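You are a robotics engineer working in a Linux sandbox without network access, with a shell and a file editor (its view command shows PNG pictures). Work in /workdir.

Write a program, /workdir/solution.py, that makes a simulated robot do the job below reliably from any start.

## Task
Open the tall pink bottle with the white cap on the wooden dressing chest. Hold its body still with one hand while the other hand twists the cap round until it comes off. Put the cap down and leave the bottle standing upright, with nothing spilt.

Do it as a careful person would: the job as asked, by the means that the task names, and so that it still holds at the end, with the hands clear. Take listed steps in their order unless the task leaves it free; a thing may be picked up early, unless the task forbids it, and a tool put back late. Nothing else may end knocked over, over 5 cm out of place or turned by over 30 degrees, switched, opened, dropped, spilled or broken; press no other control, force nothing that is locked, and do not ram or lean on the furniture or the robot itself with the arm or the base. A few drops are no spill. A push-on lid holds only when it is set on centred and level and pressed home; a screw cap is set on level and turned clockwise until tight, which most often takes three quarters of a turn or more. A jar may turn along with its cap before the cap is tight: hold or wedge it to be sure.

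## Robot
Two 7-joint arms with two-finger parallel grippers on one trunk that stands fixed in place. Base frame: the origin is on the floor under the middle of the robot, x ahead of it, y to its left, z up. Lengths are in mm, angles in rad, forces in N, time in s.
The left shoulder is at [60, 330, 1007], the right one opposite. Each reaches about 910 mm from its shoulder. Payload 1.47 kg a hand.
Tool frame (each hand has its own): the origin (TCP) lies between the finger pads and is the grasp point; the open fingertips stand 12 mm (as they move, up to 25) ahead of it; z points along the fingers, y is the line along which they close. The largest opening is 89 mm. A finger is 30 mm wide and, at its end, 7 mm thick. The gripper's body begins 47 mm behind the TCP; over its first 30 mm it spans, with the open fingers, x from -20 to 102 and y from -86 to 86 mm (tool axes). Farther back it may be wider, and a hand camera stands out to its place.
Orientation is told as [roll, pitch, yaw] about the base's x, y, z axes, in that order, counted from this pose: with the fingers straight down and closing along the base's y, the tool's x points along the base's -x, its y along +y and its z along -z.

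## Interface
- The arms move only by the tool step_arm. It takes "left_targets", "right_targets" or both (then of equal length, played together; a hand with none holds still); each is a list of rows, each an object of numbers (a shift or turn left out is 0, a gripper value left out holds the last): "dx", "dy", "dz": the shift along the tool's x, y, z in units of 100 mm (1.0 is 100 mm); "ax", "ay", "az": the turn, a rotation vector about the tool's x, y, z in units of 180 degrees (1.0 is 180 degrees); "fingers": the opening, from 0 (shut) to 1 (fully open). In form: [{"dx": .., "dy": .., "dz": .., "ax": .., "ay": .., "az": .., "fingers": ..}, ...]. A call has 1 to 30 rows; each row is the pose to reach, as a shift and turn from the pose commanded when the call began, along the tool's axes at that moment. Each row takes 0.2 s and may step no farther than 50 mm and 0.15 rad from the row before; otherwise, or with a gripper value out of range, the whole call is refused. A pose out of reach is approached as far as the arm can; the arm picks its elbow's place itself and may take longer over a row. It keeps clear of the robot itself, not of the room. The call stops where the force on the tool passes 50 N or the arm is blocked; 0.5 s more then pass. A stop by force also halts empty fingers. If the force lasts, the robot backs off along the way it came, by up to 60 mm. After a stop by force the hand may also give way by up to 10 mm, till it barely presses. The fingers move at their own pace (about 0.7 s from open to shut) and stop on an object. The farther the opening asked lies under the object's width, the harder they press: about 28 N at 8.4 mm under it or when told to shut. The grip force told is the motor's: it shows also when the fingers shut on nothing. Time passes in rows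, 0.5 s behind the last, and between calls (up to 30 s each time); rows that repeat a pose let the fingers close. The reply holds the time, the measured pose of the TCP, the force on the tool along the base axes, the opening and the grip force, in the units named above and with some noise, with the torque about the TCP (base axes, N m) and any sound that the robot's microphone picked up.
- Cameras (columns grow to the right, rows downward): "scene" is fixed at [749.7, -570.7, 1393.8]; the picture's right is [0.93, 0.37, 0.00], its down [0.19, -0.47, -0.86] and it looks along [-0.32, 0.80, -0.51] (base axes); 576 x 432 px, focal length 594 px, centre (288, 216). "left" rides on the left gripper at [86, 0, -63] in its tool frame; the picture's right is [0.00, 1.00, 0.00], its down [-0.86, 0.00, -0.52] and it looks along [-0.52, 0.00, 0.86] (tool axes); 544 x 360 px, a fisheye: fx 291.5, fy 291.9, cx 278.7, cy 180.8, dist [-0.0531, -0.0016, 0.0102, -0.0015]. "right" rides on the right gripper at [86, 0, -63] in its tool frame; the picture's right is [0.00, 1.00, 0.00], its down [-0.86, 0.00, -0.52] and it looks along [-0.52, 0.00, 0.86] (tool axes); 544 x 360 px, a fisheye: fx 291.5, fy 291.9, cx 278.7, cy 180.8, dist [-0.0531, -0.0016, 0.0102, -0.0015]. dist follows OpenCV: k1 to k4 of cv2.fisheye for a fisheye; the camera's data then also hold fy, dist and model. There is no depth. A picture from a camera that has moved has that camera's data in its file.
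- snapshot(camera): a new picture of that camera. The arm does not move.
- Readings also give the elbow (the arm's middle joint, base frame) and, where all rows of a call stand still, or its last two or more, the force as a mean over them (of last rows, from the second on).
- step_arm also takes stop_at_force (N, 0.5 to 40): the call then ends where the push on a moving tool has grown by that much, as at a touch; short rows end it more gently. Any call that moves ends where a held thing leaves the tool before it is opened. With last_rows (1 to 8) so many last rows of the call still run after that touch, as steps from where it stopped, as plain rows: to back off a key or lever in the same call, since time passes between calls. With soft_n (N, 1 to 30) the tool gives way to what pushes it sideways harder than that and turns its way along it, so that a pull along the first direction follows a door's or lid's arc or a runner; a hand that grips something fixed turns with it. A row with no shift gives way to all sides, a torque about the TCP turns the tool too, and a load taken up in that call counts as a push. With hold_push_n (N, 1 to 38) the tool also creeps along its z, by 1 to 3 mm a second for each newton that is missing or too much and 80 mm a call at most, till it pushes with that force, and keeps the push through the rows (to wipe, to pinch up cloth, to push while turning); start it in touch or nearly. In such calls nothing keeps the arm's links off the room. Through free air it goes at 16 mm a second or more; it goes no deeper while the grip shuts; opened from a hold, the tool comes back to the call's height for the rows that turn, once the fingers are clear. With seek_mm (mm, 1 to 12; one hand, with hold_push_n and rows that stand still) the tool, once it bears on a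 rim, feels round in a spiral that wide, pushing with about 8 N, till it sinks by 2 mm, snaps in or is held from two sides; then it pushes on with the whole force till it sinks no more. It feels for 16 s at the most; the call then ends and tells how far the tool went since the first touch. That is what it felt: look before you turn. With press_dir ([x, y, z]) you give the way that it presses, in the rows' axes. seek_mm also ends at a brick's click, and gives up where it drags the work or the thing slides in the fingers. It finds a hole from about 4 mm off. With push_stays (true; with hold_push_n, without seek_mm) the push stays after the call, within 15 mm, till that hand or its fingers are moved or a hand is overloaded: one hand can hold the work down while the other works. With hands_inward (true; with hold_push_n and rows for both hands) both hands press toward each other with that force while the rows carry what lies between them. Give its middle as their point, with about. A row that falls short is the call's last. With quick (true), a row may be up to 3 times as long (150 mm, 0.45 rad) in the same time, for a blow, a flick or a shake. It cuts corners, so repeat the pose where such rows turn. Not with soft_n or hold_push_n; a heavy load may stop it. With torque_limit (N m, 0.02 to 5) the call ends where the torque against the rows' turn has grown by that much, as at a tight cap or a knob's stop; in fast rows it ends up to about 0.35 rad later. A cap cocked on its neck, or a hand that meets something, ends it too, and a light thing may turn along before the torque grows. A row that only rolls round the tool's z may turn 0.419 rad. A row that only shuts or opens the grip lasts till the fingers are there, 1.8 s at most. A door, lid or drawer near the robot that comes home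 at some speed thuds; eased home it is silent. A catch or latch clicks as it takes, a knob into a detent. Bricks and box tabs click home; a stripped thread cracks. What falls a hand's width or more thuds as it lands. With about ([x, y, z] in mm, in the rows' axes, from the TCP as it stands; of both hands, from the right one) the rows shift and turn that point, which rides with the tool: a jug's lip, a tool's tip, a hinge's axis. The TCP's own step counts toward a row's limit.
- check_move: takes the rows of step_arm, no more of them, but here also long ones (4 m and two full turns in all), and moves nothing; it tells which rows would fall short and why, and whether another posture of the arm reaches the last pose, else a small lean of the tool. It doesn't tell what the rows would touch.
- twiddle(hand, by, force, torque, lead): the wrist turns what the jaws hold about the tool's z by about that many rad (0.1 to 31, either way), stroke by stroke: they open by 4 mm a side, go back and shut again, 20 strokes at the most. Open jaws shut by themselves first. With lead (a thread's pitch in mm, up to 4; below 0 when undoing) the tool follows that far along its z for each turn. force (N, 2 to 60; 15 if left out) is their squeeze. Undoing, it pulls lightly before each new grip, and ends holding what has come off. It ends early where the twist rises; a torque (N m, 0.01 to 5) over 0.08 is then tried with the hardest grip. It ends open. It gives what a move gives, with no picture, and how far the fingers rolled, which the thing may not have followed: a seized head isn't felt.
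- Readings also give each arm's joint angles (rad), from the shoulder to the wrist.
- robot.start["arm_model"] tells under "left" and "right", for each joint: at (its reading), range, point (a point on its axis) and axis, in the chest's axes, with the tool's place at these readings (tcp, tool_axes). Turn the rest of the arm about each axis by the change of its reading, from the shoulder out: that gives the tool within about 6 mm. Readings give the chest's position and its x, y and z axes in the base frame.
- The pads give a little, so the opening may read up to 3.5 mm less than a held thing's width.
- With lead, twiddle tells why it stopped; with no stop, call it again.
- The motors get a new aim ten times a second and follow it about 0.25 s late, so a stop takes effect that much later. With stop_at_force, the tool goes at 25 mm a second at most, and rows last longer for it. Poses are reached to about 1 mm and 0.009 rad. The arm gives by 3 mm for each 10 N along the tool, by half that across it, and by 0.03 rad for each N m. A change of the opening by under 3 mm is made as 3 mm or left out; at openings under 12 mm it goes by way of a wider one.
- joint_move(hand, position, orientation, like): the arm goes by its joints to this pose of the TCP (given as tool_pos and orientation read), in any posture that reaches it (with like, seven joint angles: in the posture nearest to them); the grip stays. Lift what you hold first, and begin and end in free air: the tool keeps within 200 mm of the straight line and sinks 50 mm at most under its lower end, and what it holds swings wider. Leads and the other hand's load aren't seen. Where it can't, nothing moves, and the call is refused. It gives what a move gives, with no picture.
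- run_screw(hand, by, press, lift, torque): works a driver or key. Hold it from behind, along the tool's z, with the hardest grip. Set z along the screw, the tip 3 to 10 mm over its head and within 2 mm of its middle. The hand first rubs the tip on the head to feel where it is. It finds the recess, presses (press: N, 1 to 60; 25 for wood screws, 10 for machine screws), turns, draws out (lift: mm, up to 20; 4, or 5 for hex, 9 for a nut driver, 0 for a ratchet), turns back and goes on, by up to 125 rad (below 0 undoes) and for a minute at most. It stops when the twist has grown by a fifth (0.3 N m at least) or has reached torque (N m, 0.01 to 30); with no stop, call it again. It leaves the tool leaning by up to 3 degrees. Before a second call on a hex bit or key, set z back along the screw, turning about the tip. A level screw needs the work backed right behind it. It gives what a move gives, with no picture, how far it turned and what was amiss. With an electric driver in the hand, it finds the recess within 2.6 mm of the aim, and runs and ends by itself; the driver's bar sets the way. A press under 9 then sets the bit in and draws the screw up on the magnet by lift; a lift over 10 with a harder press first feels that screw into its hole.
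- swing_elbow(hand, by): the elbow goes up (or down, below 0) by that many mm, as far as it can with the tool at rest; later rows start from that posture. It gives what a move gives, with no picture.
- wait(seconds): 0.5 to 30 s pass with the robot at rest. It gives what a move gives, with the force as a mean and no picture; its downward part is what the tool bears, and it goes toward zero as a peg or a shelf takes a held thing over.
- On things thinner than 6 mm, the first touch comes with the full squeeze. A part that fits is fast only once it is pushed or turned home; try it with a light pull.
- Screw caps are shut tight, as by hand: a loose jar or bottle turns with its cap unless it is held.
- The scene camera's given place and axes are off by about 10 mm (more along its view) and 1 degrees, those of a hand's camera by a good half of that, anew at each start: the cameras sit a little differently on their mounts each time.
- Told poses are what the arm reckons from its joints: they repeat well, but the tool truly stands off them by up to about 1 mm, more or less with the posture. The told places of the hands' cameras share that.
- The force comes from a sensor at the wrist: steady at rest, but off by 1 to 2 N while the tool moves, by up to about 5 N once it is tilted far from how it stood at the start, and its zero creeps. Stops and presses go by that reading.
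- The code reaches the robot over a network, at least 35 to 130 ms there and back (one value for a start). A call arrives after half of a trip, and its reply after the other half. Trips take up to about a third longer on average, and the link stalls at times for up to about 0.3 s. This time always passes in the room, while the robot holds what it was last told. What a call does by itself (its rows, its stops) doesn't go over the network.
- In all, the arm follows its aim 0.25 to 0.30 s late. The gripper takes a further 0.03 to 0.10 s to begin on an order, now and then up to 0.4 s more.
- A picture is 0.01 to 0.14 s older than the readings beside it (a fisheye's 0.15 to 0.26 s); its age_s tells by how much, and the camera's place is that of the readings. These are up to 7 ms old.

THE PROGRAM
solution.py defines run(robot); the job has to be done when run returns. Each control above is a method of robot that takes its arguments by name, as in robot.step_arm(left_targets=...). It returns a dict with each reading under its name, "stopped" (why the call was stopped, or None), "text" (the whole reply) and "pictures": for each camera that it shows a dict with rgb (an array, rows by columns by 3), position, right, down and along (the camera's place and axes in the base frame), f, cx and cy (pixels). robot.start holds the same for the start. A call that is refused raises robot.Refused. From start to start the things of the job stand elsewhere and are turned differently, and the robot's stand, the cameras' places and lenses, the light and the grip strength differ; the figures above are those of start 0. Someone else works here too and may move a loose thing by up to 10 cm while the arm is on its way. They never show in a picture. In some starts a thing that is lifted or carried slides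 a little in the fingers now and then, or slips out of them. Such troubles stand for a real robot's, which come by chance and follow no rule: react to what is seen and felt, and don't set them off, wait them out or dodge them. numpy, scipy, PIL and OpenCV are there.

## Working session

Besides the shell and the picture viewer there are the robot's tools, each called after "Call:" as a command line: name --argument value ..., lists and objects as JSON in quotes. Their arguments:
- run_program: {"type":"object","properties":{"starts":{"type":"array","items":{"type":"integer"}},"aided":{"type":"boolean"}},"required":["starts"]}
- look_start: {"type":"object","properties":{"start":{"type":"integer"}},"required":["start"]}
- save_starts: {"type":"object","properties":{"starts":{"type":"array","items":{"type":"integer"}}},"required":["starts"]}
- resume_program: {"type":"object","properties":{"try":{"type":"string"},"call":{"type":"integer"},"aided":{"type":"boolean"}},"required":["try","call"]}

Start 0 reads:
t: 0.0
left_tool_pos: [351.2, 173.0, 1119.5]
left_orientation: [0.0, 0.0, 0.0]
left_contact_force: [0.0, 0.0, 0.0]
left_torque: [0.0, 0.0, 0.0]
left_width: 88.8
left_grasp_force: 0.0
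left_joint angles: [1.114, -0.543, -0.431, 2.049, -0.218, 1.595, -2.409]
left_elbow: [30.9, 439.0, 1282.2]
right_tool_pos: [358.3, -157.9, 1098.5]
right_orientation: [0.0, 0.0, 0.0]
right_contact_force: [0.0, 0.0, 0.0]
right_torque: [0.0, 0.0, 0.0]
right_width: 88.8
right_grasp_force: 0.2
right_joint angles: [1.004, -0.485, -0.358, 2.089, -0.164, 1.511, -2.449]
right_elbow: [25.2, -419.0, 1288.9]
chest position: [-0.1, 0.2, 1007.0]
chest axes: [[1.0, 0.0004, 0.0], [-0.0004, 1.0, 0.0], [0.0, 0.0, 1.0]]
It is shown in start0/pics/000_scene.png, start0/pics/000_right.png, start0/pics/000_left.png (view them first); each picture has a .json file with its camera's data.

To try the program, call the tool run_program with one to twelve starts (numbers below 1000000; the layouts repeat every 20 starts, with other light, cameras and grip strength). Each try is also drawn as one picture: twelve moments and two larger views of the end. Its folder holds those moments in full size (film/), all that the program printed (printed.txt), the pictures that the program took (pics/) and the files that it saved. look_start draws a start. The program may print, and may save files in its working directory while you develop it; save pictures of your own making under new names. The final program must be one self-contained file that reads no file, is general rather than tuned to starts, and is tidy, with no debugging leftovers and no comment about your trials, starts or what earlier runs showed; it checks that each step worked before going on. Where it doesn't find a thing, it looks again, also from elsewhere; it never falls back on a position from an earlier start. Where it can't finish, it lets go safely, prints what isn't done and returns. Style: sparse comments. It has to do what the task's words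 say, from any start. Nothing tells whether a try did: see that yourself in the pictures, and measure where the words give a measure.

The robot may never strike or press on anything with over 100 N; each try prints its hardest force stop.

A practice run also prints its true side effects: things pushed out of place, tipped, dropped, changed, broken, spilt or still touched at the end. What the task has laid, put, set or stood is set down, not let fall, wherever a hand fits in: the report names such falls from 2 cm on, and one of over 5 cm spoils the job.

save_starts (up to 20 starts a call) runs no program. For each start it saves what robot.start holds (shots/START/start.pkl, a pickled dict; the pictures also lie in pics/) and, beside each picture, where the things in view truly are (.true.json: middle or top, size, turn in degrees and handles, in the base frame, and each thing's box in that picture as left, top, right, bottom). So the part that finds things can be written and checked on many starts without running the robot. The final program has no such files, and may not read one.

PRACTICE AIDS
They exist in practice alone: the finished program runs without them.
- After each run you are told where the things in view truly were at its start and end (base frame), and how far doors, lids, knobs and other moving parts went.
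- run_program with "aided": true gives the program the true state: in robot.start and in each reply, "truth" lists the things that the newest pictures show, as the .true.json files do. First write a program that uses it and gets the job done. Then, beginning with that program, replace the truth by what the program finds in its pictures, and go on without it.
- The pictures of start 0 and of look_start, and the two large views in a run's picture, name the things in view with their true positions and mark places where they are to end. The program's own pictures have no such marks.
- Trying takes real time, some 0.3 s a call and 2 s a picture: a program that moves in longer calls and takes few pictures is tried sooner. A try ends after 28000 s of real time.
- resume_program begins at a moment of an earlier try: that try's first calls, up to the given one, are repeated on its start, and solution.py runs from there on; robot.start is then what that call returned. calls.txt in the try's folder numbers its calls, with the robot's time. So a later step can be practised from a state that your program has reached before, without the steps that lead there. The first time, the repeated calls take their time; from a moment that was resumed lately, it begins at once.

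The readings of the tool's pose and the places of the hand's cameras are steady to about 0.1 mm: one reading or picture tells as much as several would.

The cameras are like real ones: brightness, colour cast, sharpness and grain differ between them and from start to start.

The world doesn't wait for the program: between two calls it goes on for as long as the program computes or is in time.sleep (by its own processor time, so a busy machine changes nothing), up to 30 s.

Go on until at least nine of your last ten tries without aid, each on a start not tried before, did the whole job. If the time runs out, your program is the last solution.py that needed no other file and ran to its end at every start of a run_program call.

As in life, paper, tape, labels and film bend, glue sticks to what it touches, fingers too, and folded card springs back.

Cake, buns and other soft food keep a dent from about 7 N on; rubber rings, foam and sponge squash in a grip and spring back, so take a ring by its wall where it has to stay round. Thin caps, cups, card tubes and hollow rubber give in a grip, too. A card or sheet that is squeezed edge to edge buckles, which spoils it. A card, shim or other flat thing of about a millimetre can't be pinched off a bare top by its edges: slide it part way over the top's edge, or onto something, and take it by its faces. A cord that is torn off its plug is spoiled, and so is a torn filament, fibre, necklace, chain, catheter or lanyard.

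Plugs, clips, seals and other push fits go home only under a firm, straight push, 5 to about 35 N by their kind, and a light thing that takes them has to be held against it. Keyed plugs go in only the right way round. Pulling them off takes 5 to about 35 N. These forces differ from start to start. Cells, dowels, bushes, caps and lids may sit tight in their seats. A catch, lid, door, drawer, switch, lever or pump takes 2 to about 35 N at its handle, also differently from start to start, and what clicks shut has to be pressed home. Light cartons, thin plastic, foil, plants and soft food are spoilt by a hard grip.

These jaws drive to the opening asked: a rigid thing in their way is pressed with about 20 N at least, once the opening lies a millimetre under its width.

```bash
cd /workdir; ls -laR . | head -50; cat start0/pics/*.json; nproc; free -g; python3 -c "import cv2, scipy, numpy; print(cv2.__version__, scipy.__version__, numpy.__version__)"; python3 --version
```

```text
.:
total 16
drwxr-xr-x  4 agent agent 4096 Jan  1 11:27 .
drwxr-xr-x 22 root  root  4096 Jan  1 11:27 ..
drwxr-xr-x  2 agent agent 4096 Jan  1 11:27 pics
drwxr-xr-x  3 agent agent 4096 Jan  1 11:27 start0

./pics:
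total 8
drwxr-xr-x 2 agent agent 4096 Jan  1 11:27 .
drwxr-xr-x 4 agent agent 4096 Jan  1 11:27 ..

./start0:
total 12
drwxr-xr-x 3 agent agent 4096 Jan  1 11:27 .
drwxr-xr-x 4 agent agent 4096 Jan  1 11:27 ..
drwxr-xr-x 2 agent agent 4096 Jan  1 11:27 pics

./start0/pics:
total 840
drwxr-xr-x 2 agent agent   4096 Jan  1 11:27 .
drwxr-xr-x 3 agent agent   4096 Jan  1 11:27 ..
-rw-r--r-- 1 agent agent    270 Jan  1  1970 000_left.json
-rw-r--r-- 1 agent agent 224874 Jan  1  1970 000_left.png
-rw-r--r-- 1 agent agent    269 Jan  1  1970 000_right.json
-rw-r--r-- 1 agent agent 273630 Jan  1  1970 000_right.png
-rw-r--r-- 1 agent agent    196 Jan  1  1970 000_scene.json
-rw-r--r-- 1 agent agent 338101 Jan  1  1970 000_scene.png
{"position": [266.4, 172.4, 1182.9], "right": [0.0008, 1.0, 0.0005], "down": [0.8561, -0.001, 0.5169], "along": [0.5169, 0.0001, -0.8561], "f": 291.5, "cx": 278.7, "cy": 180.8, "fy": 291.9, "dist": [-0.0531, -0.0016, 0.0102, -0.0015], "model": "fisheye", "age_s": 0.215}{"position": [271.0, -158.5, 1162.7], "right": [0.0007, 1.0, 0.0005], "down": [0.8558, -0.0008, 0.5173], "along": [0.5173, 0.0, -0.8558], "f": 291.5, "cx": 278.7, "cy": 180.8, "fy": 291.9, "dist": [-0.0531, -0.0016, 0.0102, -0.0015], "model": "fisheye", "age_s": 0.177}{"position": [749.7, -570.7, 1393.8], "right": [0.9277, 0.3733, 0.0], "down": [0.1901, -0.4724, -0.8606], "along": [-0.3213, 0.7984, -0.5092], "f": 593.5, "cx": 288.0, "cy": 216.0, "age_s": 0.065}2
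               total        used        free      shared  buff/cache   available
Mem:               3           0           3           0           0           3
Swap:              0           0           0
4.12.0 1.16.1 2.3.5
Python 3.13.15
```

View /workdir/start0/pics/000_scene.png

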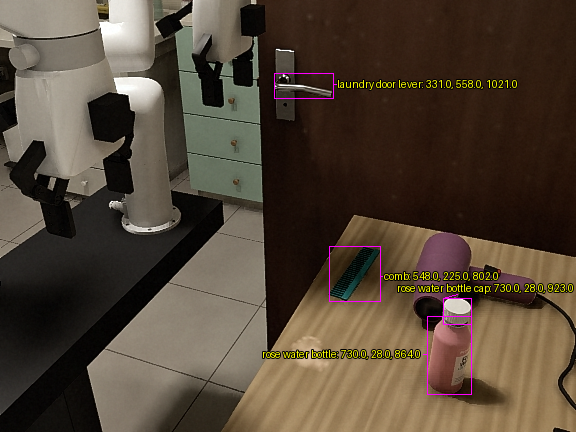

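View /workdir/start0/pics/000_right.png

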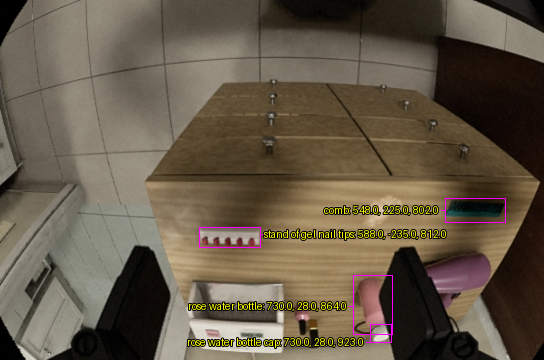

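View /workdir/start0/pics/000_left.png

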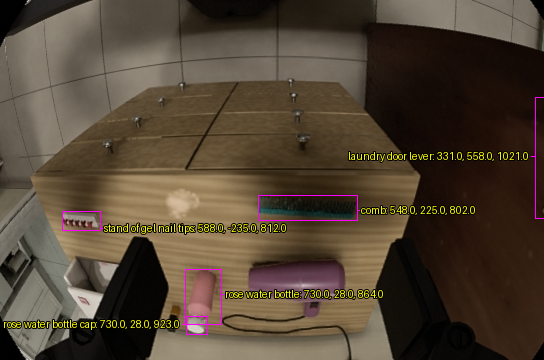

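Call:
save_starts --starts '[0,1,2,3,4,5,6,7,8,9,10,11,12,13,14,15,16,17,18,19]'

```text
shots/0: start.pkl, pics/000_scene.true.json, pics/000_right.true.json, pics/000_left.true.json
shots/1: start.pkl, pics/000_scene.true.json, pics/000_right.true.json, pics/000_left.true.json
shots/2: start.pkl, pics/000_scene.true.json, pics/000_right.true.json, pics/000_left.true.json
shots/3: start.pkl, pics/000_scene.true.json, pics/000_right.true.json, pics/000_left.true.json
shots/4: start.pkl, pics/000_scene.true.json, pics/000_right.true.json, pics/000_left.true.json
shots/5: start.pkl, pics/000_scene.true.json, pics/000_right.true.json, pics/000_left.true.json
shots/6: start.pkl, pics/000_scene.true.json, pics/000_right.true.json, pics/000_left.true.json
shots/7: start.pkl, pics/000_scene.true.json, pics/000_right.true.json, pics/000_left.true.json
shots/8: start.pkl, pics/000_scene.true.json, pics/000_right.true.json, pics/000_left.true.json
shots/9: start.pkl, pics/000_scene.true.json, pics/000_right.true.json, pics/000_left.true.json
shots/10: start.pkl, pics/000_scene.true.json, pics/000_right.true.json, pics/000_left.true.json
shots/11: start.pkl, pics/000_scene.true.json, pics/000_right.true.json, pics/000_left.true.json
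shots/12: start.pkl, pics/000_scene.true.json, pics/000_right.true.json, pics/000_left.true.json
shots/13: start.pkl, pics/000_scene.true.json, pics/000_right.true.json, pics/000_left.true.json
shots/14: start.pkl, pics/000_scene.true.json, pics/000_right.true.json, pics/000_left.true.json
shots/15: start.pkl, pics/000_scene.true.json, pics/000_right.true.json, pics/000_left.true.json
shots/16: start.pkl, pics/000_scene.true.json, pics/000_right.true.json, pics/000_left.true.json
shots/17: start.pkl, pics/000_scene.true.json, pics/000_right.true.json, pics/000_left.true.json
shots/18: start.pkl, pics/000_scene.true.json, pics/000_right.true.json, pics/000_left.true.json
shots/19: start.pkl, pics/000_scene.true.json, pics/000_right.true.json, pics/000_left.true.json
```

```bash
cd /workdir; ls shots/0 shots/0/pics; cat shots/0/pics/*.true.json; python3 -c "
import pickle
s=pickle.load(open('shots/0/start.pkl','rb'))
for k,v in s.items():
    if k=='pictures':
        for c,p in v.items():
            print(c,{a:(b if a!='rgb' else b.shape) for a,b in p.items()})
    else: print(k,repr(v))
"
```

```text
shots/0:
pics
start.pkl

shots/0/pics:
000_left.json
000_left.png
000_left.true.json
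000_right.json
000_right.png
000_right.true.json
000_scene.json
000_scene.png
000_scene.true.json
{"time_s": 0.0, "things": [{"name": "rose water bottle", "centre": [730.0, 28.0, 864.0], "size": [46.0, 46.0, 128.0], "yaw": 105.0, "tilt": 0, "foot_top_z": [800.0, 928.0], "box": [185, 269, 221, 324]}, {"name": "comb", "centre": [548.0, 225.0, 802.0], "size": [160.0, 33.0, 5.0], "yaw": -95.0, "tilt": 0, "foot_top_z": [800.0, 805.0], "box": [258, 195, 357, 220]}, {"name": "stand of gel nail tips", "centre": [588.0, -235.0, 812.0], "size": [100.0, 28.0, 24.0], "yaw": -90.0, "tilt": 0, "foot_top_z": [800.0, 824.0], "box": [62, 211, 100, 230]}, {"name": "laundry door lever", "centre": [331.0, 558.0, 1021.0], "handles": [[364.0, 481.0, 1022.0]], "moves": "turns", "axis": [-0.04, 1.0, 0.0], "pivot": [292.0, 537.0, 1020.0], "now": -0.0, "shut_open": [0.0, 40.0], "box": [535, 97, 591, 218]}, {"name": "rose water bottle cap", "centre": [730.0, 28.0, 923.0], "size": [32.0, 32.0, 17.0], "yaw": 105.0, "tilt": 0, "foot_top_z": [914.0, 931.0], "box": [186, 316, 207, 334]}]}{"time_s": 0.0, "things": [{"name": "rose water bottle", "centre": [730.0, 28.0, 864.0], "size": [46.0, 46.0, 128.0], "yaw": 105.0, "tilt": 0, "foot_top_z": [800.0, 928.0], "box": [353, 275, 392, 334]}, {"name": "comb", "centre": [548.0, 225.0, 802.0], "size": [160.0, 33.0, 5.0], "yaw": -95.0, "tilt": 0, "foot_top_z": [800.0, 805.0], "box": [445, 198, 505, 222]}, {"name": "stand of gel nail tips", "centre": [588.0, -235.0, 812.0], "size": [100.0, 28.0, 24.0], "yaw": -90.0, "tilt": 0, "foot_top_z": [800.0, 824.0], "box": [199, 227, 260, 247]}, {"name": "laundry door lever", "centre": [331.0, 558.0, 1021.0], "handles": [[364.0, 481.0, 1022.0]], "moves": "turns", "axis": [-0.04, 1.0, 0.0], "pivot": [292.0, 537.0, 1020.0],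 "now": -0.0, "shut_open": [0.0, 40.0]}, {"name": "rose water bottle cap", "centre": [730.0, 28.0, 923.0], "size": [32.0, 32.0, 17.0], "yaw": 105.0, "tilt": 0, "foot_top_z": [914.0, 931.0], "box": [370, 324, 391, 342]}]}{"time_s": 0.0, "things": [{"name": "rose water bottle", "centre": [730.0, 28.0, 864.0], "size": [46.0, 46.0, 128.0], "yaw": 105.0, "tilt": 0, "foot_top_z": [800.0, 928.0], "box": [427, 316, 471, 394]}, {"name": "comb", "centre": [548.0, 225.0, 802.0], "size": [160.0, 33.0, 5.0], "yaw": -95.0, "tilt": 0, "foot_top_z": [800.0, 805.0], "box": [329, 246, 380, 301]}, {"name": "stand of gel nail tips", "centre": [588.0, -235.0, 812.0], "size": [100.0, 28.0, 24.0], "yaw": -90.0, "tilt": 0, "foot_top_z": [800.0, 824.0]}, {"name": "laundry door lever", "centre": [331.0, 558.0, 1021.0], "handles": [[364.0, 481.0, 1022.0]], "moves": "turns", "axis": [-0.04, 1.0, 0.0], "pivot": [292.0, 537.0, 1020.0], "now": -0.0, "shut_open": [0.0, 40.0], "box": [274, 73, 333, 98]}, {"name": "rose water bottle cap", "centre": [730.0, 28.0, 923.0], "size": [32.0, 32.0, 17.0], "yaw": 105.0, "tilt": 0, "foot_top_z": [914.0, 931.0], "box": [443, 298, 471, 324]}]}stopped None
text 't: 0.0\nleft_tool_pos: [351.2, 173.0, 1119.5]\nleft_orientation: [0.0, 0.0, 0.0]\nleft_contact_force: [0.0, 0.0, 0.0]\nleft_torque: [0.0, 0.0, 0.0]\nleft_width: 88.8\nleft_grasp_force: 0.0\nleft_joint angles: [1.114, -0.543, -0.431, 2.049, -0.218, 1.595, -2.409]\nleft_elbow: [30.9, 439.0, 1282.2]\nright_tool_pos: [358.3, -157.9, 1098.5]\nright_orientation: [0.0, 0.0, 0.0]\nright_contact_force: [0.0, 0.0, 0.0]\nright_torque: [0.0, 0.0, 0.0]\nright_width: 88.8\nright_grasp_force: 0.2\nright_joint angles: [1.004, -0.485, -0.358, 2.089, -0.164, 1.511, -2.449]\nright_elbow: [25.2, -419.0, 1288.9]\nchest position: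 [-0.1, 0.2, 1007.0]\nchest axes: [[1.0, 0.0004, 0.0], [-0.0004, 1.0, 0.0], [0.0, 0.0, 1.0]]'
t 0.0
left_tool_pos [351.2, 173.0, 1119.5]
left_orientation [0.0, 0.0, 0.0]
left_contact_force [0.0, 0.0, 0.0]
left_torque [0.0, 0.0, 0.0]
left_width 88.8
left_grasp_force 0.0
left_joint angles [1.114, -0.543, -0.431, 2.049, -0.218, 1.595, -2.409]
left_elbow [30.9, 439.0, 1282.2]
right_tool_pos [358.3, -157.9, 1098.5]
right_orientation [0.0, 0.0, 0.0]
right_contact_force [0.0, 0.0, 0.0]
right_torque [0.0, 0.0, 0.0]
right_width 88.8
right_grasp_force 0.2
right_joint angles [1.004, -0.485, -0.358, 2.089, -0.164, 1.511, -2.449]
right_elbow [25.2, -419.0, 1288.9]
chest position [-0.1, 0.2, 1007.0]
chest axes [[1.0, 0.0004, 0.0], [-0.0004, 1.0, 0.0], [0.0, 0.0, 1.0]]
scene {'position': array([ 749.7, -570.7, 1393.8]), 'right': array([0.9277, 0.3733, 0.    ]), 'down': array([ 0.1901, -0.4724, -0.8606]), 'along': array([-0.3213,  0.7984, -0.5092]), 'f': 593.5, 'cx': 288.0, 'cy': 216.0, 'age_s': 0.065, 'rgb': (432, 576, 3)}
right {'position': array([ 271. , -158.5, 1162.7]), 'right': array([7.e-04, 1.e+00, 5.e-04]), 'down': array([ 8.558e-01, -8.000e-04,  5.173e-01]), 'along': array([ 0.5173,  0.    , -0.8558]), 'f': 291.5, 'cx': 278.7, 'cy': 180.8, 'fy': 291.9, 'dist': array([-0.0531, -0.0016,  0.0102, -0.0015]), 'model': 'fisheye', 'age_s': 0.177, 'rgb': (360, 544, 3)}
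left {'position': array([ 266.4,  172.4, 1182.9]), 'right': array([8.e-04, 1.e+00, 5.e-04]), 'down': array([ 0.8561, -0.001 ,  0.5169]), 'along': array([ 5.169e-01,  1.000e-04, -8.561e-01]), 'f': 291.5, 'cx': 278.7, 'cy': 180.8, 'fy': 291.9, 'dist': array([-0.0531, -0.0016,  0.0102, -0.0015]), 'model': 'fisheye', 'age_s': 0.215, 'rgb': (360, 544, 3)}
arm_model {'left': {'at': [1.11282, -0.54367, -0.4304, 2.04832, -0.21764, 1.59523, -2.40821], 'range': [[-3.05433, 3.05433], [-2.02458, 2.05949], [-3.05433, 3.05433], [-0.05236, 3.15905], [-3.05433, 3.05433], [-1.65806, 3.10669], [-3.05433, 3.05433]], 'point': [[60.0, 330.0, 0.0], [60.0, 330.0, 0.0], [-7.0, 465.9, 250.8], [30.7, 439.0, 275.4], [295.0, 223.5, 359.4], [295.0, 223.5, 359.4], [351.4, 172.7, 262.3]], 'axis': [[0.0, 0.0, -1.0], [0.8969, 0.4422, 0.0], [0.2287, -0.4639, -0.8558], [0.6572, 0.7221, -0.2158], [-0.7429, 0.6689, -0.0242], [0.6691, 0.7432, 0.0], [0.0003, -0.0002, 1.0]], 'slides': [False, False, False, False, False, False, False], 'tcp': [351.4, 172.7, 112.5], 'tool_axes': [[-1.0, -0.0004, 0.0003], [-0.0004, 1.0, 0.0002], [-0.0003, 0.0002, -1.0]]}, 'right': {'at': [1.00287, -0.48573, -0.35709, 2.08951, -0.16424, 1.51198, -2.44817], 'range': [[-3.05433, 3.05433], [-2.02458, 2.05949], [-3.05433, 3.05433], [-0.05236, 3.15905], [-3.05433, 3.05433], [-1.65806, 3.10669], [-3.05433, 3.05433]], 'point': [[60.0, -330.0, 0.0], [60.0, -330.0, 0.0], [-13.6, -445.3, 259.1], [25.3, -418.5, 282.1], [299.7, -206.8, 338.4], [299.7, -206.8, 338.4], [358.2, -158.2, 241.4]], 'axis': [[0.0, 0.0, 1.0], [-0.843, 0.5379, 0.0], [-0.2511, -0.3936, 0.8843], [-0.6235, 0.7646, 0.1632], [0.7675, 0.6383, -0.0585], [-0.6394, 0.7688, -0.0001], [0.0002, 0.0001, -1.0]], 'slides': [False, False, False, False, False, False, False], 'tcp': [358.2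, -158.1, 91.6], 'tool_axes': [[-1.0, -0.0003, -0.0002], [-0.0003, 1.0, 0.0001], [0.0002, 0.0001, -1.0]]}}
```

```bash
cd /workdir; python3 -c "
import pickle,json,glob
import numpy as np
from PIL import Image, ImageDraw
for i in range(20):
    s=pickle.load(open(f'shots/{i}/start.pkl','rb'))
    th={}
    for c in ['scene','left','right']:
        for t in json.load(open(f'shots/{i}/pics/000_{c}.true.json'))['things']:
            th[t['name']]=t
    print(i,s['left_tool_pos'],s['right_tool_pos'],s['left_orientation'],s['right_orientation'],s['chest position'],s['pictures']['scene']['position'],s['pictures']['scene']['along'],s['pictures']['scene']['f'])
    for n,t in th.items():
        print('    ',n,t['centre'],t.get('size'),t.get('yaw'),t.get('foot_top_z'))
for c in ['scene','left','right']:
  for part in range(2):
    ims=[pickle.load(open(f'shots/{i}/start.pkl','rb'))['pictures'][c]['rgb'] for i in range(part*10,part*10+10)]
    h,w=ims[0].shape[:2]
    M=np.zeros((h*4,w*3,3),np.uint8)
    for k,im in enumerate(ims):
        M[k//3*h:(k//3+1)*h,k%3*w:(k%3+1)*w]=im
    I=Image.fromarray(M);d=ImageDraw.Draw(I)
    for k in range(10): d.text((k%3*w+5,k//3*h+5),str(k+part*10),fill=(255,255,0))
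    I.save(f'pics/m_{c}_{part}.png')
"
```

```text
0 [351.2, 173.0, 1119.5] [358.3, -157.9, 1098.5] [0.0, 0.0, 0.0] [0.0, 0.0, 0.0] [-0.1, 0.2, 1007.0] [ 749.7 -570.7 1393.8] [-0.3213  0.7984 -0.5092] 593.5
     rose water bottle [730.0, 28.0, 864.0] [46.0, 46.0, 128.0] 105.0 [800.0, 928.0]
     comb [548.0, 225.0, 802.0] [160.0, 33.0, 5.0] -95.0 [800.0, 805.0]
     stand of gel nail tips [588.0, -235.0, 812.0] [100.0, 28.0, 24.0] -90.0 [800.0, 824.0]
     laundry door lever [331.0, 558.0, 1021.0] None None None
     rose water bottle cap [730.0, 28.0, 923.0] [32.0, 32.0, 17.0] 105.0 [914.0, 931.0]
1 [431.3, 169.2, 1071.4] [367.1, -137.5, 1148.9] [0.0, -0.001, 0.002] [-0.002, 0.0, 0.002] [-0.0, 0.1, 1006.9] [ 617.4 -795.1 1601.6] [-0.1605  0.7904 -0.5912] 593.5
     rose water bottle [576.0, -18.0, 864.0] [46.0, 46.0, 128.0] -68.0 [800.0, 928.0]
     rose water bottle cap [576.0, -18.0, 923.0] [32.0, 32.0, 17.0] -68.0 [914.0, 931.0]
     laundry door lever [381.0, 458.0, 1021.0] None None None
     comb [598.0, 125.0, 802.0] [160.0, 33.0, 5.0] -95.0 [800.0, 805.0]
     laundry door [669.0, 469.0, 999.0] None None None
     hair dryer [790.0, 110.0, 840.0] [170.0, 185.0, 80.0] -90.0 [799.0, 880.0]
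     hair dryer switch [813.0, 150.0, 845.0] None None None
2 [353.4, 168.4, 1141.5] [366.2, -139.1, 1094.5] [0.0, 0.0, 0.0] [0.0, -0.002, 0.002] [-0.0, -0.0, 1007.1] [ 872.1 -764.  1613.8] [-0.3718  0.7557 -0.5391] 593.5
     rose water bottle [659.0, 77.0, 864.0] [46.0, 46.0, 128.0] -180.0 [800.0, 928.0]
     rose water bottle cap [659.0, 77.0, 923.0] [32.0, 32.0, 17.0] -180.0 [914.0, 931.0]
     laundry door lever [431.0, 558.0, 1021.0] None None None
     stand of gel nail tips [688.0, -235.0, 812.0] [100.0, 28.0, 24.0] -90.0 [800.0, 824.0]
3 [352.6, 169.4, 1113.2] [365.2, -141.2, 1139.3] [0.002, 0.002, 0.001] [0.0, 0.0, 0.002] [0.1, -0.0, 1006.9] [ 874.5 -552.3 1248.1] [-0.5252  0.7793 -0.3418] 593.5
     rose water bottle [695.0, 31.0, 864.0] [46.0, 46.0, 128.0] -156.0 [800.0, 928.0]
     laundry door lever [381.0, 508.0, 1021.0] None None None
     nail polish bottle [591.0, -155.0, 835.0] [32.0, 32.0, 70.0] -90.0 [800.0, 870.0]
     comb [598.0, 175.0, 802.0] [160.0, 33.0, 5.0] -95.0 [800.0, 805.0]
     rose water bottle cap [695.0, 31.0, 923.0] [32.0, 32.0, 17.0] -156.0 [914.0, 931.0]
     lipstick [651.0, -125.0, 836.0] [19.0, 19.0, 73.0] -90.0 [800.0, 872.0]
4 [381.7, 86.3, 1145.5] [321.3, -225.2, 1155.3] [0.0, 0.0, 0.0] [0.0, 0.0, -0.002] [0.0, -0.2, 1006.9] [ 688.7 -686.  1299.5] [-0.3323  0.8464 -0.4161] 593.5
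     rose water bottle [645.0, -123.0, 864.0] [46.0, 46.0, 128.0] -89.0 [800.0, 928.0]
     rose water bottle cap [645.0, -123.0, 923.0] [32.0, 32.0, 17.0] -89.0 [914.0, 931.0]
     laundry door lever [431.0, 508.0, 1021.0] None None None
     comb [648.0, 175.0, 802.0] [160.0, 33.0, 5.0] -95.0 [800.0, 805.0]
5 [372.5, 120.4, 1142.4] [369.4, -129.0, 1109.4] [0.0, 0.0, 0.0] [0.0, -0.002, 0.002] [0.0, -0.0, 1007.0] [  468.2 -1494.8  2237.7] [ 0.0493  0.7764 -0.6283] 593.5
     rose water bottle [675.0, -8.0, 864.0] [46.0, 46.0, 128.0] 59.0 [800.0, 928.0]
     rose water bottle cap [675.0, -8.0, 923.0] [32.0, 32.0, 17.0] 59.0 [914.0, 931.0]
     laundry door lever [431.0, 508.0, 1021.0] None None None
     comb [648.0, 175.0, 802.0] [160.0, 33.0, 5.0] -95.0 [800.0, 805.0]
6 [344.2, 186.9, 1111.7] [369.6, -129.5, 1117.7] [0.0, -0.002, 0.0] [0.0, 0.0, 0.0] [0.1, 0.2, 1006.9] [ 446.3 -506.7 1477.3] [ 0.225   0.7893 -0.5713] 593.5
     rose water bottle [731.0, 74.0, 864.0] [46.0, 46.0, 128.0] -104.0 [800.0, 928.0]
     comb [548.0, 225.0, 802.0] [160.0, 33.0, 5.0] -95.0 [800.0, 805.0]
     laundry door lever [331.0, 558.0, 1021.0] None None None
     stand of gel nail tips [588.0, -235.0, 812.0] [100.0, 28.0, 24.0] -90.0 [800.0, 824.0]
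     nail polish bottle [628.0, -38.0, 835.0] [32.0, 32.0, 70.0] -90.0 [800.0, 870.0]
     lipstick [688.0, -8.0, 836.0] [19.0, 19.0, 73.0] -90.0 [800.0, 872.0]
     rose water bottle cap [731.0, 74.0, 923.0] [32.0, 32.0, 17.0] -104.0 [914.0, 931.0]
7 [387.3, 53.2, 1096.0] [386.3, -254.8, 1078.2] [0.002, 0.002, -0.002] [0.0, 0.0, 0.0] [0.1, 0.0, 1007.0] [ 969.9 -748.5 1526.2] [-0.5634  0.6326 -0.5314] 593.5
     rose water bottle [548.0, -125.0, 864.0] [46.0, 46.0, 128.0] 12.0 [800.0, 928.0]
     rose water bottle cap [548.0, -125.0, 923.0] [32.0, 32.0, 17.0] 12.0 [914.0, 931.0]
     stand of gel nail tips [588.0, -235.0, 812.0] [100.0, 28.0, 24.0] -90.0 [800.0, 824.0]
     comb [548.0, 225.0, 802.0] [160.0, 33.0, 5.0] -95.0 [800.0, 805.0]
     nail curing lamp start button [773.0, -280.0, 890.0] None None None
     hair dryer [740.0, 210.0, 840.0] [170.0, 185.0, 80.0] -90.0 [799.0, 880.0]
8 [380.2, 95.3, 1078.3] [421.2, -192.1, 1076.9] [0.0, 0.0, 0.001] [0.0, 0.0, 0.0] [0.1, -0.1, 1007.2] [ 349.3 -541.9 1439.4] [ 0.5294  0.6456 -0.5504] 593.5
     rose water bottle [742.0, -63.0, 864.0] [46.0, 46.0, 128.0] 124.0 [800.0, 928.0]
     stand of gel nail tips [588.0, -235.0, 812.0] [100.0, 28.0, 24.0] -90.0 [800.0, 824.0]
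     comb [548.0, 225.0, 802.0] [160.0, 33.0, 5.0] -95.0 [800.0, 805.0]
     nail polish bottle [628.0, -37.0, 835.0] [32.0, 32.0, 70.0] -90.0 [800.0, 870.0]
     rose water bottle cap [742.0, -63.0, 923.0] [32.0, 32.0, 17.0] 124.0 [914.0, 931.0]
     lipstick [688.0, -7.0, 836.0] [19.0, 19.0, 73.0] -90.0 [800.0, 872.0]
     nail curing lamp start button [773.0, -280.0, 890.0] None None None
     hair dryer [740.0, 210.0, 840.0] [170.0, 185.0, 80.0] -90.0 [799.0, 880.0]
     nail curing lamp [788.0, -235.0, 844.0] [180.0, 150.0, 88.0] -90.0 [800.0, 888.0]
9 [369.0, 132.2, 1082.6] [438.0, -264.7, 1087.5] [0.002, 0.002, 0.002] [-0.002, 0.0, 0.004] [-0.2, 0.0, 1007.1] [ 455.2 -666.8 1443.8] [ 0.3105  0.8006 -0.5124] 593.5
     rose water bottle [809.0, -66.0, 864.0] [46.0, 46.0, 128.0] 56.0 [800.0, 928.0]
     nail polish bottle [643.0, -105.0, 835.0] [32.0, 32.0, 70.0] -90.0 [800.0, 870.0]
     stand of gel nail tips [688.0, -235.0, 812.0] [100.0, 28.0, 24.0] -90.0 [800.0, 824.0]
     comb [648.0, 225.0, 802.0] [160.0, 33.0, 5.0] -95.0 [800.0, 805.0]
     lipstick [703.0, -75.0, 836.0] [19.0, 19.0, 73.0] -90.0 [800.0, 872.0]
     laundry door lever [431.0, 558.0, 1021.0] None None None
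10 [364.3, 145.3, 1147.5] [342.0, -190.9, 1122.1] [0.0, -0.002, 0.002] [0.0, 0.0, 0.004] [-0.1, 0.0, 1006.9] [ 348.1 -547.8 1476.9] [ 0.376   0.7361 -0.5628] 593.5
     rose water bottle [743.0, -18.0, 864.0] [46.0, 46.0, 128.0] -165.0 [800.0, 928.0]
     laundry door lever [431.0, 458.0, 1021.0] None None None
     comb [648.0, 125.0, 802.0] [160.0, 33.0, 5.0] -95.0 [800.0, 805.0]
11 [379.6, 97.6, 1084.0] [401.2, -230.8, 1092.6] [0.0, 0.0, 0.001] [0.0, 0.0, 0.0] [0.1, 0.0, 1007.1] [ 719.2 -694.4 1203.7] [-0.3001  0.9136 -0.2744] 593.5
     rose water bottle [685.0, -76.0, 864.0] [46.0, 46.0, 128.0] 8.0 [800.0, 928.0]
     nail polish bottle [618.0, -155.0, 835.0] [32.0, 32.0, 70.0] -90.0 [800.0, 870.0]
     rose water bottle cap [685.0, -76.0, 923.0] [32.0, 32.0, 17.0] 8.0 [914.0, 931.0]
     comb [598.0, 175.0, 802.0] [160.0, 33.0, 5.0] -95.0 [800.0, 805.0]
     stand of gel nail tips [638.0, -285.0, 812.0] [100.0, 28.0, 24.0] -90.0 [800.0, 824.0]
     lipstick [678.0, -125.0, 836.0] [19.0, 19.0, 73.0] -90.0 [800.0, 872.0]
     laundry door lever [381.0, 508.0, 1021.0] None None None
12 [368.7, 132.3, 1149.6] [357.1, -161.0, 1099.2] [0.0, 0.0, 0.0] [0.0, 0.0, 0.002] [-0.1, 0.1, 1007.0] [ 682.8 -901.5 1626.7] [-0.1124  0.8157 -0.5674] 593.5
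     rose water bottle [790.0, -21.0, 864.0] [46.0, 46.0, 128.0] -107.0 [800.0, 928.0]
     laundry door lever [381.0, 458.0, 1021.0] None None None
     comb [598.0, 125.0, 802.0] [160.0, 33.0, 5.0] -95.0 [800.0, 805.0]
     nail polish bottle [678.0, -243.0, 835.0] [32.0, 32.0, 70.0] -90.0 [800.0, 870.0]
     stand of gel nail tips [638.0, -335.0, 812.0] [100.0, 28.0, 24.0] -90.0 [800.0, 824.0]
13 [418.6, 196.2, 1103.6] [368.2, -132.4, 1099.6] [0.002, 0.002, 0.0] [0.0, 0.0, 0.002] [-0.1, 0.1, 1006.9] [ 821.2 -741.1 1510.1] [-0.3997  0.7606 -0.5116] 593.5
     rose water bottle [562.0, -3.0, 864.0] [46.0, 46.0, 128.0] -54.0 [800.0, 928.0]
     rose water bottle cap [562.0, -3.0, 923.0] [32.0, 32.0, 17.0] -54.0 [914.0, 931.0]
     laundry door lever [381.0, 508.0, 1021.0] None None None
     comb [598.0, 175.0, 802.0] [160.0, 33.0, 5.0] -95.0 [800.0, 805.0]
     nail polish bottle [678.0, -194.0, 835.0] [32.0, 32.0, 70.0] -90.0 [800.0, 870.0]
     laundry door [669.0, 519.0, 999.0] None None None
     stand of gel nail tips [638.0, -285.0, 812.0] [100.0, 28.0, 24.0] -90.0 [800.0, 824.0]
     hair dryer [790.0, 160.0, 840.0] [170.0, 185.0, 80.0] -90.0 [799.0, 880.0]
14 [368.7, 131.5, 1128.2] [362.9, -147.4, 1104.1] [0.0, 0.0, 0.0] [0.0, 0.0, 0.0] [-0.0, -0.0, 1007.1] [ 917.3 -549.3 1138.3] [-0.6199  0.7624 -0.1857] 593.5
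     rose water bottle [669.0, -13.0, 864.0] [46.0, 46.0, 128.0] 133.0 [800.0, 928.0]
     rose water bottle cap [669.0, -13.0, 923.0] [32.0, 32.0, 17.0] 133.0 [914.0, 931.0]
     nail polish bottle [648.0, -105.0, 835.0] [32.0, 32.0, 70.0] -90.0 [800.0, 870.0]
     comb [598.0, 225.0, 802.0] [160.0, 33.0, 5.0] -95.0 [800.0, 805.0]
     stand of gel nail tips [638.0, -235.0, 812.0] [100.0, 28.0, 24.0] -90.0 [800.0, 824.0]
     laundry door lever [381.0, 558.0, 1021.0] None None None
     lipstick [708.0, -75.0, 836.0] [19.0, 19.0, 73.0] -90.0 [800.0, 872.0]
15 [315.2, 232.9, 1164.0] [390.4, -38.1, 1085.2] [0.002, -0.002, 0.002] [-0.002, -0.002, 0.0] [0.1, 0.2, 1007.1] [ 499.9 -520.  1388.7] [ 0.1089  0.881  -0.4604] 593.5
     rose water bottle [701.0, 147.0, 864.0] [46.0, 46.0, 128.0] -3.0 [800.0, 928.0]
     laundry door lever [431.0, 558.0, 1021.0] None None None
     rose water bottle cap [701.0, 147.0, 923.0] [32.0, 32.0, 17.0] -3.0 [914.0, 931.0]
16 [372.1, 121.7, 1115.2] [393.9, -243.6, 1071.1] [0.0, -0.002, 0.002] [-0.002, 0.0, -0.002] [-0.1, -0.1, 1007.1] [ 352.9 -625.6 1426.7] [ 0.3483  0.7745 -0.5281] 593.5
     rose water bottle [783.0, -60.0, 864.0] [46.0, 46.0, 128.0] 70.0 [800.0, 928.0]
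     nail polish bottle [650.0, -155.0, 835.0] [32.0, 32.0, 70.0] -90.0 [800.0, 870.0]
     stand of gel nail tips [688.0, -285.0, 812.0] [100.0, 28.0, 24.0] -90.0 [800.0, 824.0]
     laundry door lever [431.0, 508.0, 1021.0] None None None
     lipstick [710.0, -125.0, 836.0] [19.0, 19.0, 73.0] -90.0 [800.0, 872.0]
     comb [648.0, 175.0, 802.0] [160.0, 33.0, 5.0] -95.0 [800.0, 805.0]
17 [361.5, 151.3, 1089.9] [358.1, -159.1, 1102.3] [0.0, 0.0, 0.002] [0.002, 0.0, 0.0] [-0.1, -0.1, 1007.0] [ 554.7 -548.4 1404. ] [-0.1147  0.8245 -0.5542] 593.5
     rose water bottle [637.0, 11.0, 864.0] [46.0, 46.0, 128.0] -170.0 [800.0, 928.0]
     rose water bottle cap [637.0, 11.0, 923.0] [32.0, 32.0, 17.0] -170.0 [914.0, 931.0]
     comb [548.0, 225.0, 802.0] [160.0, 33.0, 5.0] -95.0 [800.0, 805.0]
     stand of gel nail tips [588.0, -235.0, 812.0] [100.0, 28.0, 24.0] -90.0 [800.0, 824.0]
     laundry door lever [331.0, 558.0, 1021.0] None None None
     hair dryer [740.0, 210.0, 840.0] [170.0, 185.0, 80.0] -90.0 [799.0, 880.0]
18 [391.7, -3.0, 1167.3] [355.8, -296.6, 1129.7] [0.0, 0.0, 0.0] [0.002, 0.002, 0.0] [-0.2, -0.0, 1007.1] [ 669.5 -791.6 1273.3] [-0.2276  0.8866 -0.4027] 593.5
     rose water bottle [698.0, -289.0, 864.0] [46.0, 46.0, 128.0] 178.0 [800.0, 928.0]
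     rose water bottle cap [698.0, -289.0, 923.0] [32.0, 32.0, 17.0] 178.0 [914.0, 931.0]
     stand of gel nail tips [638.0, -335.0, 812.0] [100.0, 28.0, 24.0] -90.0 [800.0, 824.0]
     comb [598.0, 125.0, 802.0] [160.0, 33.0, 5.0] -95.0 [800.0, 805.0]
19 [385.2, 70.4, 1114.0] [344.1, -187.5, 1147.7] [0.0, 0.0, 0.0] [0.0, -0.002, -0.002] [0.1, -0.1, 1007.0] [1030.3 -884.  1525.1] [-0.462   0.7358 -0.4952] 593.5
     rose water bottle [760.0, -117.0, 864.0] [46.0, 46.0, 128.0] -153.0 [800.0, 928.0]
     comb [598.0, 125.0, 802.0] [160.0, 33.0, 5.0] -95.0 [800.0, 805.0]
     laundry door lever [381.0, 458.0, 1021.0] None None None
```

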